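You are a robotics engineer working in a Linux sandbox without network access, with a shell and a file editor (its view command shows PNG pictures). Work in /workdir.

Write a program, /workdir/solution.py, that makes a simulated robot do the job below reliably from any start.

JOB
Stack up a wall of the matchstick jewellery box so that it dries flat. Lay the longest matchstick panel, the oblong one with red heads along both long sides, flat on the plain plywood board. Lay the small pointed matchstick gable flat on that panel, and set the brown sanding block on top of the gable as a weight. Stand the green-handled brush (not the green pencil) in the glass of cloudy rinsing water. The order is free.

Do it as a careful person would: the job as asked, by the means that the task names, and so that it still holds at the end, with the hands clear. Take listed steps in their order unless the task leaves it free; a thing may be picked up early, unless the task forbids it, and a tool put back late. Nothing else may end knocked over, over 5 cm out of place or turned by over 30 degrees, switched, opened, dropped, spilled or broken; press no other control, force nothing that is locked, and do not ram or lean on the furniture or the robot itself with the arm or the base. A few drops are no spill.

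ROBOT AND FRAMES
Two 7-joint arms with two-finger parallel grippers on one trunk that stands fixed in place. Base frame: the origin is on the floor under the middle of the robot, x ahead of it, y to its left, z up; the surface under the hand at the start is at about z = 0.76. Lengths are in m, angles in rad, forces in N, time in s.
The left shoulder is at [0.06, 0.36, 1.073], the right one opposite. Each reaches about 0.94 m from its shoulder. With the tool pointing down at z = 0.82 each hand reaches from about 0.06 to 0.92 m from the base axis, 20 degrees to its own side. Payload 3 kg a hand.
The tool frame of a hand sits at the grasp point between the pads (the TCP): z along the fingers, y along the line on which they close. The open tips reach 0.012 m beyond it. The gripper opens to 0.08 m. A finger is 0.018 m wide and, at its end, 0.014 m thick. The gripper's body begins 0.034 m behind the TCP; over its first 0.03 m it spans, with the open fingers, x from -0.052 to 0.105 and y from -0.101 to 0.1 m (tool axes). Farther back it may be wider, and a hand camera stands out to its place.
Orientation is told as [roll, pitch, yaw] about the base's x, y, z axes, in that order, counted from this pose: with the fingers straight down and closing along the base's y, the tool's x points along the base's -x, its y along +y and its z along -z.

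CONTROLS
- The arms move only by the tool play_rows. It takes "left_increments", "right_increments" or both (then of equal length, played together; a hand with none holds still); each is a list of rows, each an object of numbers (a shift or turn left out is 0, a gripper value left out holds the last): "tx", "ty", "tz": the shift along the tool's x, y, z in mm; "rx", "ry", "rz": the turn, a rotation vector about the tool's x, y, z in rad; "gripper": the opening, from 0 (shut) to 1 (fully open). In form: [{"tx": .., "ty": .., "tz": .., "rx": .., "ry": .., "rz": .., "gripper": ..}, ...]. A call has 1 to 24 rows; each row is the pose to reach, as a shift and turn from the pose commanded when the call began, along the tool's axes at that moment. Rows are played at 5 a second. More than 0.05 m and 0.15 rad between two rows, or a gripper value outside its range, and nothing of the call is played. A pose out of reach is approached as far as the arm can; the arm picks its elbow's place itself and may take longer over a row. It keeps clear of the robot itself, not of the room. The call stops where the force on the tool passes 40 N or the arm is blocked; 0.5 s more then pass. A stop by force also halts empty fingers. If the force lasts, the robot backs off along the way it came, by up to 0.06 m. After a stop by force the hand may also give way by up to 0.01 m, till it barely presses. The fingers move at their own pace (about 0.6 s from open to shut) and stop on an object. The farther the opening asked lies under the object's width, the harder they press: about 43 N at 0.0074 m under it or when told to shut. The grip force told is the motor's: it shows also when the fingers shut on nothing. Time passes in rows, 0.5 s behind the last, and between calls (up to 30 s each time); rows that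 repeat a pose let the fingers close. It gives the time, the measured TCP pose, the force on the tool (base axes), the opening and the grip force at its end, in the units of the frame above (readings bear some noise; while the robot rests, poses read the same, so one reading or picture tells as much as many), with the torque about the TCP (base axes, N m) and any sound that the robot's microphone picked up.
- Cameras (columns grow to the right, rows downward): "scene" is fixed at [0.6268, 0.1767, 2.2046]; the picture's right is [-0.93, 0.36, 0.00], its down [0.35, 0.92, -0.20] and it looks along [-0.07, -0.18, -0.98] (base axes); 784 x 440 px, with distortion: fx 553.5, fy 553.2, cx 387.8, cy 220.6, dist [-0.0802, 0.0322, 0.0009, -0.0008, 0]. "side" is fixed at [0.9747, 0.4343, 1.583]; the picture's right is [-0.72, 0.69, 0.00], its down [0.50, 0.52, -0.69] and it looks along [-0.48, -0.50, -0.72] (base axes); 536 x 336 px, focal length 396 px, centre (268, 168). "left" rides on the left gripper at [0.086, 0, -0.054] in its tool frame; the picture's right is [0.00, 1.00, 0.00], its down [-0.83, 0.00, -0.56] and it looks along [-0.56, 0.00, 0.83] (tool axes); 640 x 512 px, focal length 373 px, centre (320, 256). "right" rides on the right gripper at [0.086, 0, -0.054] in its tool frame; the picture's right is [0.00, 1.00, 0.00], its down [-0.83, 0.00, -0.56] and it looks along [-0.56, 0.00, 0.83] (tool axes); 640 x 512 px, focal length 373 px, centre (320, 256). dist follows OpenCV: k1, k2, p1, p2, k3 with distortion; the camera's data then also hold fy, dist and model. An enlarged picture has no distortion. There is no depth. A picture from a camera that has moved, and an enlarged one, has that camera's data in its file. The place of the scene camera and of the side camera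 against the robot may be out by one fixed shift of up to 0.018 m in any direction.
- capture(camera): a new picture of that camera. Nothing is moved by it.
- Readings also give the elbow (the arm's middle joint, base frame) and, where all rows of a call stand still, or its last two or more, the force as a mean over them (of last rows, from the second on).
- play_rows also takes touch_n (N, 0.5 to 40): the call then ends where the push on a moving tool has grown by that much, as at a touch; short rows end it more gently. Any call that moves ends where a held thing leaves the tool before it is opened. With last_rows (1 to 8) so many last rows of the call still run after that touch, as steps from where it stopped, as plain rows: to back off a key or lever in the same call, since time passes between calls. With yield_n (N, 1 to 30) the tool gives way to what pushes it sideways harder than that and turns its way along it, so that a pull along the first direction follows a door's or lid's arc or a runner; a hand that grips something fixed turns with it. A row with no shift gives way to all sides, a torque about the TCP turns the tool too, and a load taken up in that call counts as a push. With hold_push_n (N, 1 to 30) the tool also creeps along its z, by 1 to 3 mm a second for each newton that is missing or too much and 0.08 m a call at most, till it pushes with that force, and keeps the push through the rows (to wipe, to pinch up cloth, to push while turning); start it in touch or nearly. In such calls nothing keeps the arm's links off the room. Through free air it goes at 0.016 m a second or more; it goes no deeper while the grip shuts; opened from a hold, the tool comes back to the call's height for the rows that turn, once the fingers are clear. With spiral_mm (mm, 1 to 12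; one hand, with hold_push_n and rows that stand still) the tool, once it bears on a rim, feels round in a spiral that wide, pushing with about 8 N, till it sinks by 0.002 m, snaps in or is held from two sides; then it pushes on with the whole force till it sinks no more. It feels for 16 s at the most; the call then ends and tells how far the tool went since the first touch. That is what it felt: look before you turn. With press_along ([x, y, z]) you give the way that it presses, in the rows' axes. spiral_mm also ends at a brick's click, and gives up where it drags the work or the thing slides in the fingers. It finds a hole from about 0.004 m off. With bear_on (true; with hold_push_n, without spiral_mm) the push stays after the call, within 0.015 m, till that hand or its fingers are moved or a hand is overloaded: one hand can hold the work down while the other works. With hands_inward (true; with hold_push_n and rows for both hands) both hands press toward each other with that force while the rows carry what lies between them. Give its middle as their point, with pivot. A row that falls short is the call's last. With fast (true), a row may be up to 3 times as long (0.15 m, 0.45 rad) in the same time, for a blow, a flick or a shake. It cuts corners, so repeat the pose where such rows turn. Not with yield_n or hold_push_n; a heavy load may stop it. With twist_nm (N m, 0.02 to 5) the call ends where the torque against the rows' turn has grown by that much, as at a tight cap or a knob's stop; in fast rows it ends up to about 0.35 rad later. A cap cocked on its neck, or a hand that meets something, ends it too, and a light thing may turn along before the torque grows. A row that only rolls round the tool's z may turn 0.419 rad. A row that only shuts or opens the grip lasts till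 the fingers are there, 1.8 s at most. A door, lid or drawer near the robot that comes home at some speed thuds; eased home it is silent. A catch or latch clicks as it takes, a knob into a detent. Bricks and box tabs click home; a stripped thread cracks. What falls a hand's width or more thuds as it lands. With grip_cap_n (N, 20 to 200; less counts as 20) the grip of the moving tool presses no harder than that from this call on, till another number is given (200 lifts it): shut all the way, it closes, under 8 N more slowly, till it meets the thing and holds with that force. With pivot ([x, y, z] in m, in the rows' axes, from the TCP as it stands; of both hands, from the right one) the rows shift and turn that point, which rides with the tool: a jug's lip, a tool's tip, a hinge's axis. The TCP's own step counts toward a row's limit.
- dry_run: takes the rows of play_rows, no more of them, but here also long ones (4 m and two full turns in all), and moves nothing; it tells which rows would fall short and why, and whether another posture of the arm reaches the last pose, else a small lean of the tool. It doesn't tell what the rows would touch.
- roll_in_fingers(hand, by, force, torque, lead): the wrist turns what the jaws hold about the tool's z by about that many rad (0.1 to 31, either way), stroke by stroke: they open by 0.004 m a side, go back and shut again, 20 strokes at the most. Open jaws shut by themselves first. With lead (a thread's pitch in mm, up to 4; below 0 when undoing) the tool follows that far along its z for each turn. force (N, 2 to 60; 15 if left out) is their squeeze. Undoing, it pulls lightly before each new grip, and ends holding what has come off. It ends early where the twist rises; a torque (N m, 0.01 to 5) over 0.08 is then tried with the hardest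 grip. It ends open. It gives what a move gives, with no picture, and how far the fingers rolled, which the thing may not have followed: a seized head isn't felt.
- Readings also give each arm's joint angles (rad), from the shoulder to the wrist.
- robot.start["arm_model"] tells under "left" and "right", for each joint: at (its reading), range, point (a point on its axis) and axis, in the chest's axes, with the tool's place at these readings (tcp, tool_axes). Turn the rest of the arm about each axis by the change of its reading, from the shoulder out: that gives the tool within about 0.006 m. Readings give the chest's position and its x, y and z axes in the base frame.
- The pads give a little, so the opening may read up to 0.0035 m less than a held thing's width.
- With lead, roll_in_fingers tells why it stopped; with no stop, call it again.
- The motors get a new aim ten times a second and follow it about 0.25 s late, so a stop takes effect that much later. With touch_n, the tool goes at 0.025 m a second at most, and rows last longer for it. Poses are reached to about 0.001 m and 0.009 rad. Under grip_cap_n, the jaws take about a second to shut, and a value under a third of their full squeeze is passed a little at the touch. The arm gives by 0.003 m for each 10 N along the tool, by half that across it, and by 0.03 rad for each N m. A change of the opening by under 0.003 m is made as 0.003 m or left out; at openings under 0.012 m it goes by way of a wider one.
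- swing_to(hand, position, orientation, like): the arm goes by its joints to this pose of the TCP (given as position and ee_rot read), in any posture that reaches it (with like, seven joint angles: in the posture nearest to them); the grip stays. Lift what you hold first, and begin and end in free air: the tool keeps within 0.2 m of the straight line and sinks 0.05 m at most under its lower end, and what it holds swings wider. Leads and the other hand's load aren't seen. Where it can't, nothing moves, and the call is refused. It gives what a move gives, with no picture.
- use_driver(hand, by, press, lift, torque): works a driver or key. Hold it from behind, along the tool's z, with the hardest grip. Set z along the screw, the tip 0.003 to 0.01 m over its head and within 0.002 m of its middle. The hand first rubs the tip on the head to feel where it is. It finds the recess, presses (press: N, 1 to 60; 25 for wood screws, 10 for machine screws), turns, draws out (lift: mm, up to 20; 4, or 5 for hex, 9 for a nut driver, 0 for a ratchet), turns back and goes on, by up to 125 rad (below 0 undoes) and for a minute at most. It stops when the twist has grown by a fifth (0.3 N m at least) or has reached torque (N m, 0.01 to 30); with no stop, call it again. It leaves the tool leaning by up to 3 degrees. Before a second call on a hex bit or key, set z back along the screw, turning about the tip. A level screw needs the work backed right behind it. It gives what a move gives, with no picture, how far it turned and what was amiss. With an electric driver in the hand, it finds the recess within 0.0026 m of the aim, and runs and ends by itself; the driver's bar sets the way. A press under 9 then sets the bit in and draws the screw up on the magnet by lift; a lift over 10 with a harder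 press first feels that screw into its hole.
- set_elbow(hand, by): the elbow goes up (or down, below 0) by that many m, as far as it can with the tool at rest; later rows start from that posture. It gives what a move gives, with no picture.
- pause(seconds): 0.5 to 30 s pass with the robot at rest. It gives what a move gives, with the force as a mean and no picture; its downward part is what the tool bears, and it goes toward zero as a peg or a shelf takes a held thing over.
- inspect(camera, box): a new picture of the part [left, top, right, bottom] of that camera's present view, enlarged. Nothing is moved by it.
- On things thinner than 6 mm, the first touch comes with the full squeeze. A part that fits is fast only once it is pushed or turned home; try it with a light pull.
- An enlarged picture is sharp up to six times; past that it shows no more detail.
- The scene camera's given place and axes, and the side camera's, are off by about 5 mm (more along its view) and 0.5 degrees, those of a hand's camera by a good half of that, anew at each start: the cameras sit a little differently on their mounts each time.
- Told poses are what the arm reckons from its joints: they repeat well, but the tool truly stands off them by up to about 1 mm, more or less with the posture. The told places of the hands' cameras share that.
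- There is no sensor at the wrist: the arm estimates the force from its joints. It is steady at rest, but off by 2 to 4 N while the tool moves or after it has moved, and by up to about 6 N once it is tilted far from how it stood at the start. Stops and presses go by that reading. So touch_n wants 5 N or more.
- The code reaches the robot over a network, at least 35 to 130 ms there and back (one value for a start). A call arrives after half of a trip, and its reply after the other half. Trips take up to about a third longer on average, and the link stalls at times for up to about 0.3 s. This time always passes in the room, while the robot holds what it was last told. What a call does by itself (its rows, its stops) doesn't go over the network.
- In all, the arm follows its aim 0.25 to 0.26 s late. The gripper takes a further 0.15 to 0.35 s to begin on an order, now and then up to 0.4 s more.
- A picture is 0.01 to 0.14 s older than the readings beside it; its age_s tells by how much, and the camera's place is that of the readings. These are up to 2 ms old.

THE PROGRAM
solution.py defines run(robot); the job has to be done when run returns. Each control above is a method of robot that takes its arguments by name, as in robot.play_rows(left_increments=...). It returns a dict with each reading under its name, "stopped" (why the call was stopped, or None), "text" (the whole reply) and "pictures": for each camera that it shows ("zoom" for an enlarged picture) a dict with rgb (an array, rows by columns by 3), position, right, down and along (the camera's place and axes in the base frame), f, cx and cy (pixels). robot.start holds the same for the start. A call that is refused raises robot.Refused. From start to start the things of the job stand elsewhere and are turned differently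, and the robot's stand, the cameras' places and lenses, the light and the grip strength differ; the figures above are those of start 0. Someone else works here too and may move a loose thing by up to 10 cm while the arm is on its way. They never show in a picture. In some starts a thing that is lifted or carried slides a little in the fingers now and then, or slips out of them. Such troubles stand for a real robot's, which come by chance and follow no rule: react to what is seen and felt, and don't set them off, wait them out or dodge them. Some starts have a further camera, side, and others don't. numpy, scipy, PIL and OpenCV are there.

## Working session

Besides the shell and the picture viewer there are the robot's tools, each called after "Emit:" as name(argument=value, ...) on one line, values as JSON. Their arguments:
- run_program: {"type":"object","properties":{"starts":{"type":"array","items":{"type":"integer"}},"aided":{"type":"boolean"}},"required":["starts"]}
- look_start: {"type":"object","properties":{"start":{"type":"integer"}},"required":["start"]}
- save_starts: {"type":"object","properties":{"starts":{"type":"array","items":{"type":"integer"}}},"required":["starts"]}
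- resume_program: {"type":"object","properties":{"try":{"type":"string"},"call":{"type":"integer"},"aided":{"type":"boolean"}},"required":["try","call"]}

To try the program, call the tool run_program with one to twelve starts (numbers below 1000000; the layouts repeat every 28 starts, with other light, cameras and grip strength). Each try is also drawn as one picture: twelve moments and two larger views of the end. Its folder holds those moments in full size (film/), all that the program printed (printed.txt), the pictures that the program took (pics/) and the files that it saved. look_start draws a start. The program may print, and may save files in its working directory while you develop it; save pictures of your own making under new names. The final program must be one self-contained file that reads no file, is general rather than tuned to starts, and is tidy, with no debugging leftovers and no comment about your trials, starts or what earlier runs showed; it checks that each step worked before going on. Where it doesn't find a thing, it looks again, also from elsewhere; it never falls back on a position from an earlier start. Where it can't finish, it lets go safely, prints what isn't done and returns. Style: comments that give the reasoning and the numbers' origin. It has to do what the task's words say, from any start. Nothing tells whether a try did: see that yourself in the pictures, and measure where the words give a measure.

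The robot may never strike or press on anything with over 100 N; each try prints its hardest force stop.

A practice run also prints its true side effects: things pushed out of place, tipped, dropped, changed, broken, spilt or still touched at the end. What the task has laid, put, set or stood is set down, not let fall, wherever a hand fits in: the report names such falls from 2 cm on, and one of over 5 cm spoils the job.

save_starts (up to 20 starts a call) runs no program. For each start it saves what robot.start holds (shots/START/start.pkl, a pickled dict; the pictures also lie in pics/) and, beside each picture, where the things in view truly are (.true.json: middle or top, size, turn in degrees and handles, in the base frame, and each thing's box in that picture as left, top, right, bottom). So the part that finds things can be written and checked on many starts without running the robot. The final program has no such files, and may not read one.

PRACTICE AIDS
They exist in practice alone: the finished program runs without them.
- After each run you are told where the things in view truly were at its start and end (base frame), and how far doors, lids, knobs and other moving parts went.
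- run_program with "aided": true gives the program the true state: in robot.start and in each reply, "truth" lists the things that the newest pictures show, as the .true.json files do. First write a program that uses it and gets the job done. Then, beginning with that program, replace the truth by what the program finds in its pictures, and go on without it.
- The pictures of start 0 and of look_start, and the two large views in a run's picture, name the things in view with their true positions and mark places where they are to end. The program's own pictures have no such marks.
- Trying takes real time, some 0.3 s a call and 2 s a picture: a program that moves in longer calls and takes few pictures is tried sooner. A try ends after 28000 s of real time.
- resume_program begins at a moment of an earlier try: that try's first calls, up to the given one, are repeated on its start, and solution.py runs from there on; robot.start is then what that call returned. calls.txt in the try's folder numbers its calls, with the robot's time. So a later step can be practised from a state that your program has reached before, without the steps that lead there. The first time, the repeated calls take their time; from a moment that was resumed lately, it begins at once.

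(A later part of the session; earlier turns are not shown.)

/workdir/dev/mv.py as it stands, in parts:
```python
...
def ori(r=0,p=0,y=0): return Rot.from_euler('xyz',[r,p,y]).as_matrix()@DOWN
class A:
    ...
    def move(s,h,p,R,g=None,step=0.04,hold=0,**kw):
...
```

View /workdir/dev/s.png

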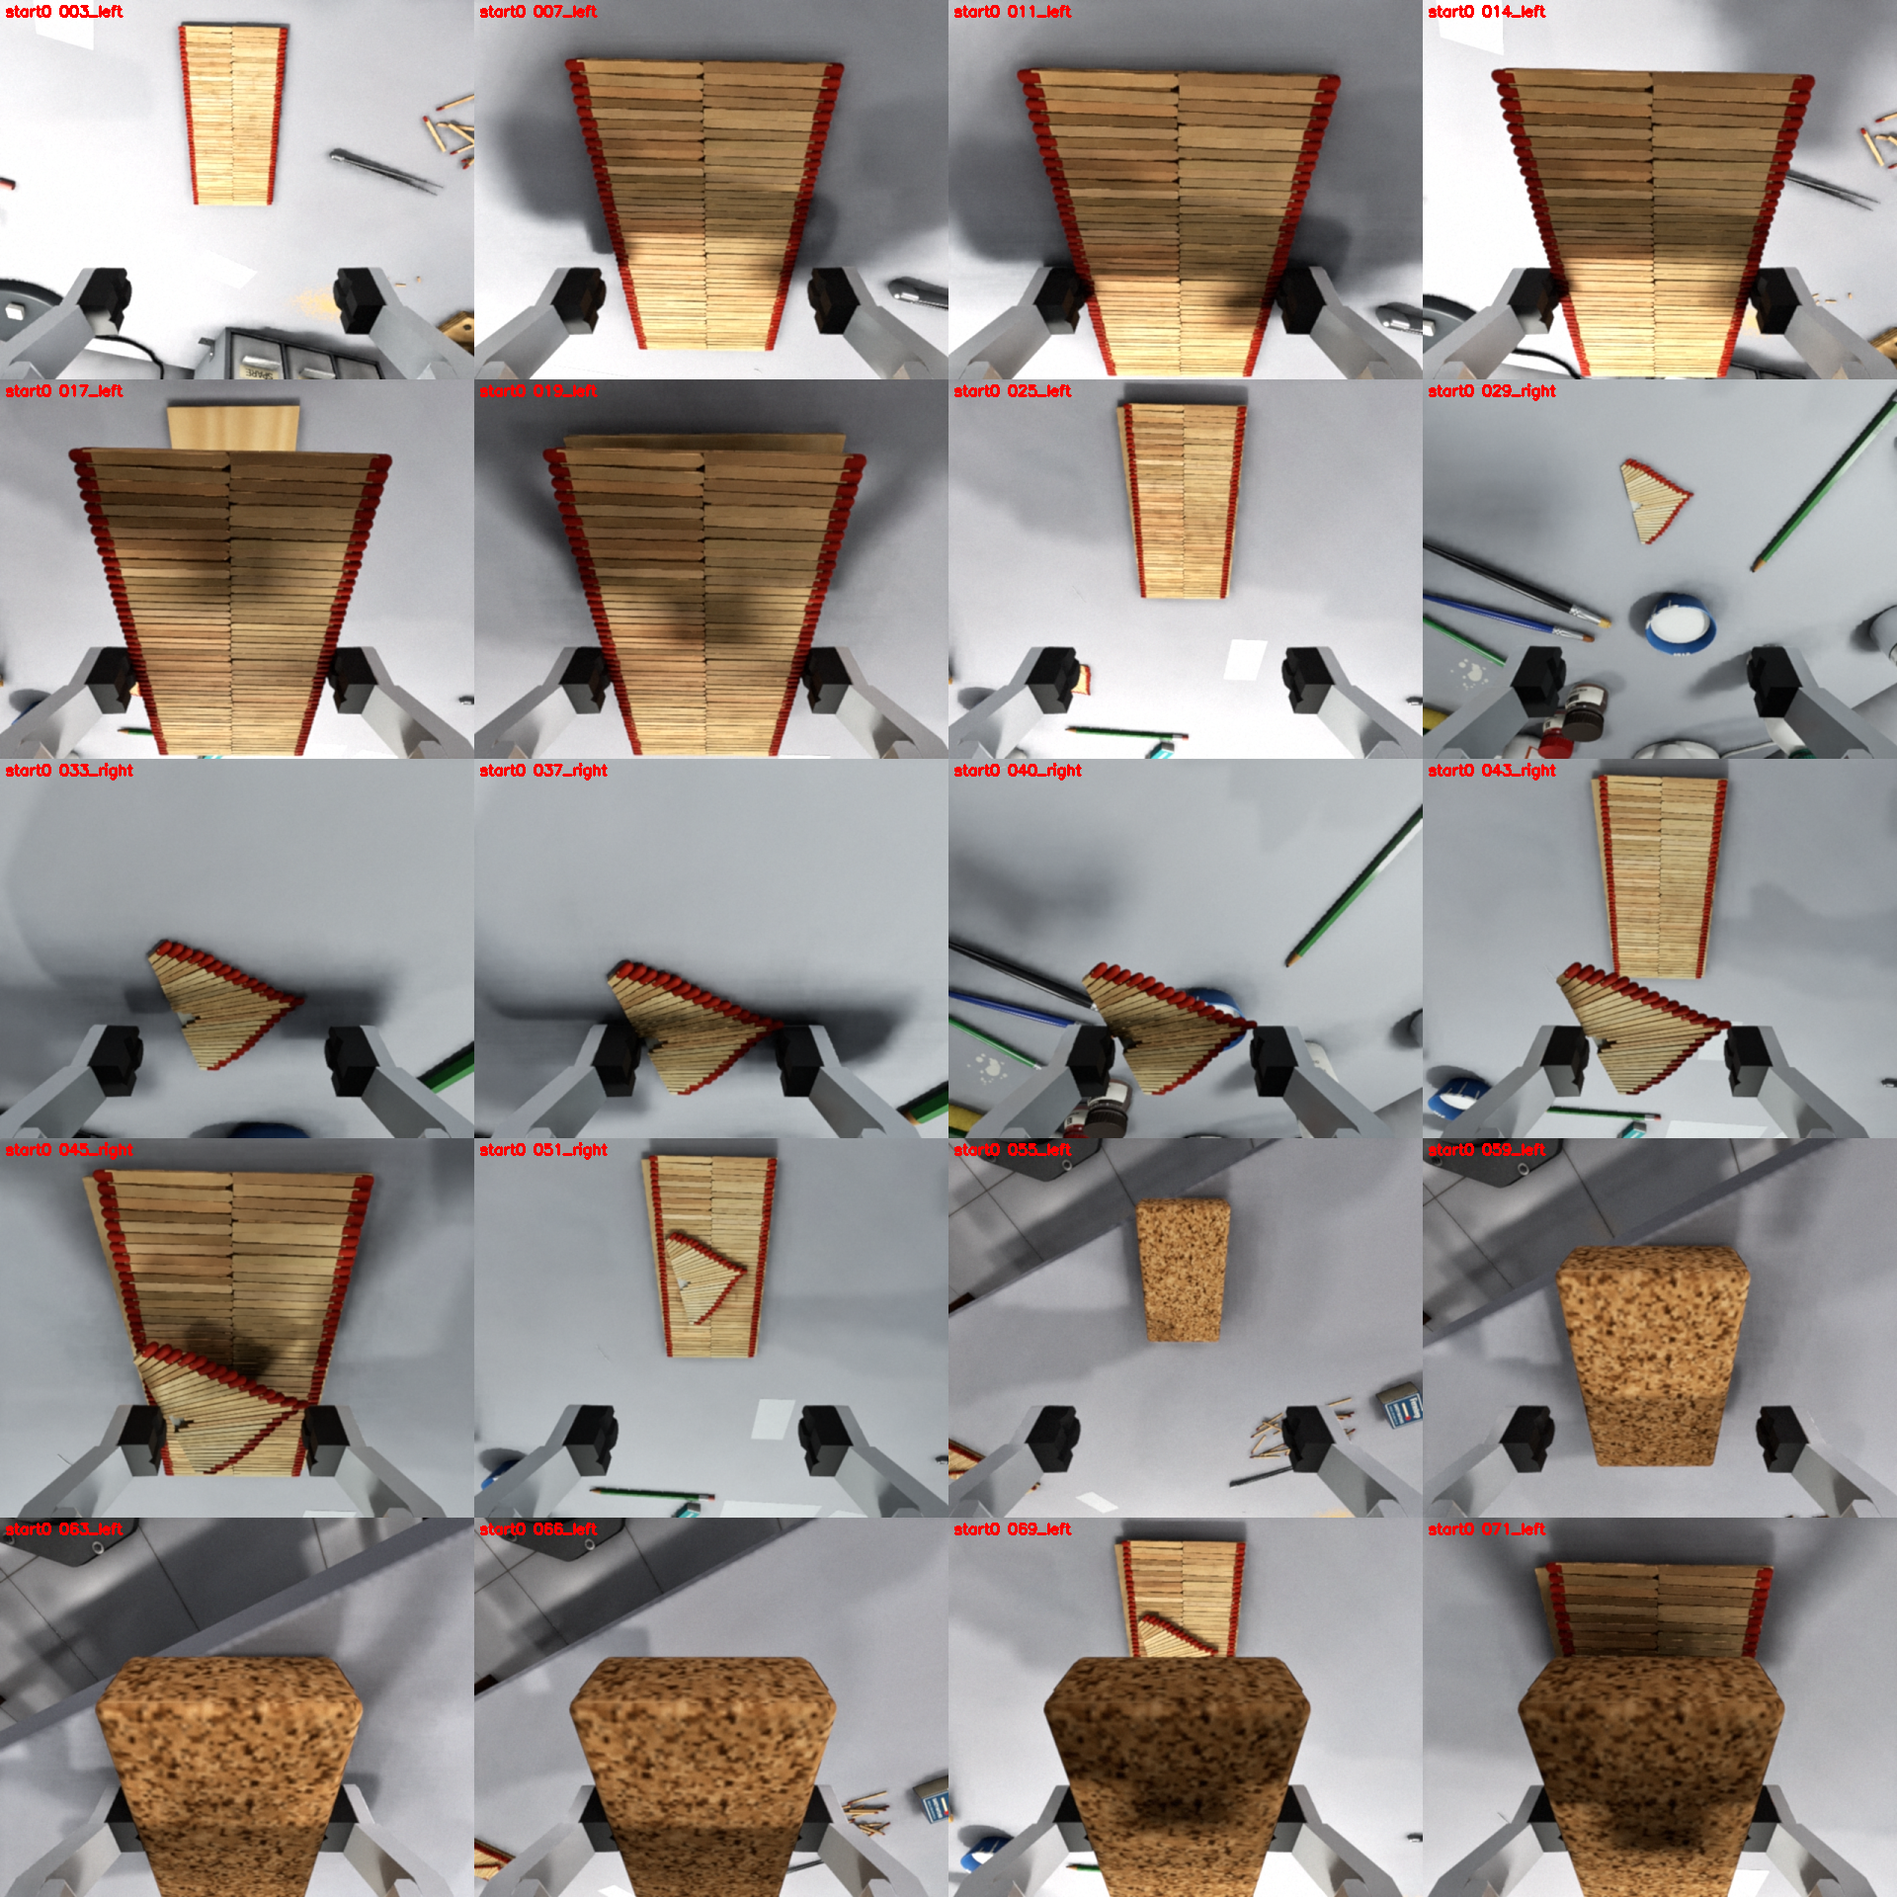

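View /workdir/dev/s2.png

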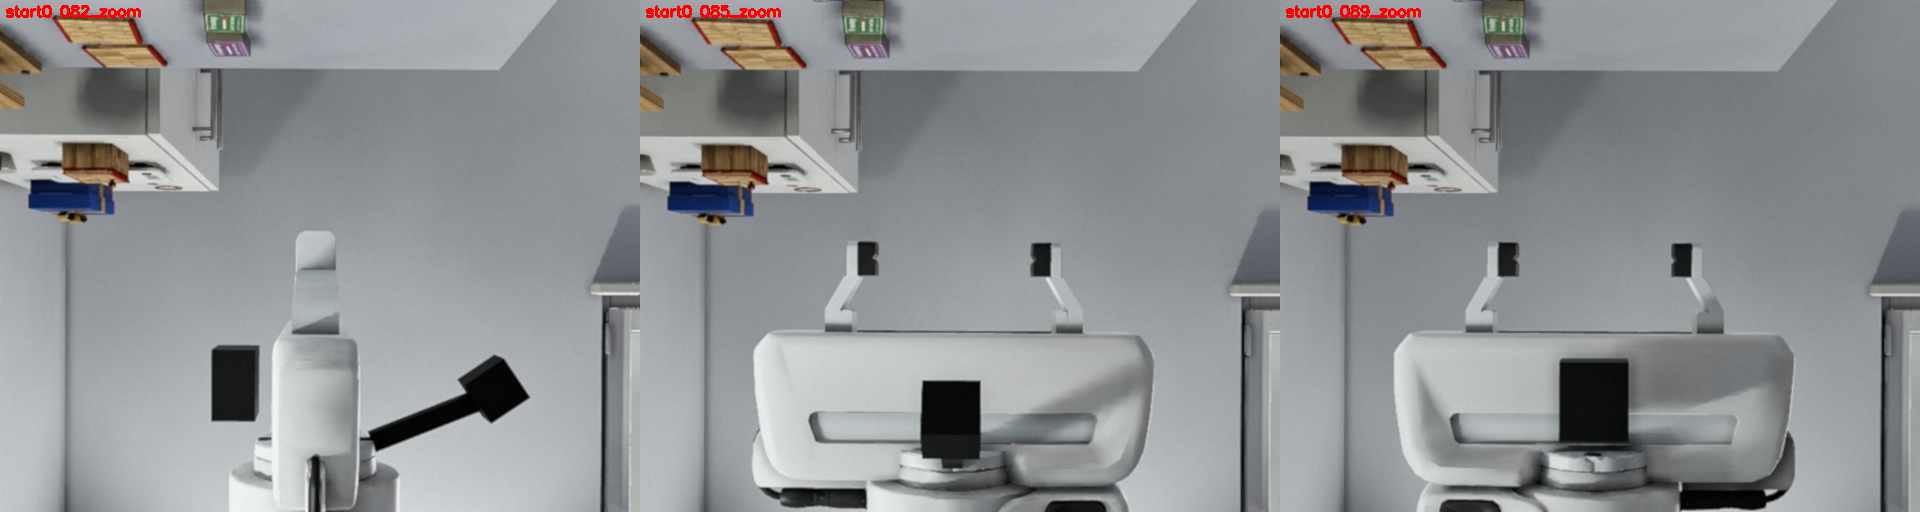

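```bash
cd /workdir; cat dev/mv.py > solution.py; cat >> solution.py <<'E'
import pickle
def wrap(a): return (a+np.pi/2)%np.pi-np.pi/2
def run(robot):
    a=A(robot); log=[]; T={}
    def tr(o):
        for t in o['truth']:
            k=t['name']
            if k in ('long matchstick panel','matchstick gable','sanding block','glue brush','plywood base','rinsing glass','water glass'):
                if k in T and 'centre' in t and np.linalg.norm(np.array(t['centre'])-T[k]['centre'])>0.003: print('MOVED',k,T[k]['centre'],T[k]['yaw'],t['centre'],t['yaw'],a.st['time'],a.st['left_position'],a.st['right_position'])
                T[k]=t
    tr(robot.start)
    def shot(h,tag):
        o=robot.capture(camera=h); tr(o)
        log.append(dict(tag=tag,hand=h,pic=o['pictures'][h],pos=a.st[h+'_position'],rot=a.st[h+'_ee_rot'],opening=a.st[h+'_opening'],truth=dict(T),seen=o['truth']))
    import builtins
    def mv(*k,**kw):
        pr=builtins.print; builtins.print=lambda *x,**y:None
        o=a.move(*k,hold=1,**kw); builtins.print=pr
        if o['stopped']: print(o['stopped'])
    for h,s in (('right',-1),('left',1)):
        mv(h,[0.5,s*0.45,1.15],ori(0,0.45,0))
    for h,s in (('right',-1),('left',1)):
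        for x,y in ((0.5,0.45),(0.66,0.3),(0.5,0.12)):
            mv(h,[x,s*y,1.15],ori(0,0.45,0)); shot(h,'survey')
        mv(h,[0.45,s*0.45,1.05],ori())
    def hov(h,k,yaw,zs):
        for z in zs:
            c=T[k].get('centre',T[k].get('top'))
            mv(h,[c[0],c[1],z],ori(0,0,yaw)); shot(h,k)
    hov('left','long matchstick panel',wrap(np.radians(T['long matchstick panel']['yaw']+6)),[0.92,0.80])
    hov('left','sanding block',wrap(np.radians(T['sanding block']['yaw'])),[0.92,0.83])
    mv('left',[0.45,0.45,1.05],ori())
    hov('right','plywood base',wrap(np.radians(T['plywood base']['yaw'])),[0.92])
    hov('right','matchstick gable',wrap(np.radians(T['matchstick gable']['yaw']+100)),[0.92,0.82])
    hov('right','glue brush',wrap(np.radians(T['glue brush']['yaw'])),[0.92])
    hov('right','rinsing glass' if 'rinsing glass' in T else 'water glass',0,[1.0])
    pickle.dump(log,open('log.pkl','wb'))
E
```

```text
(no output)
```

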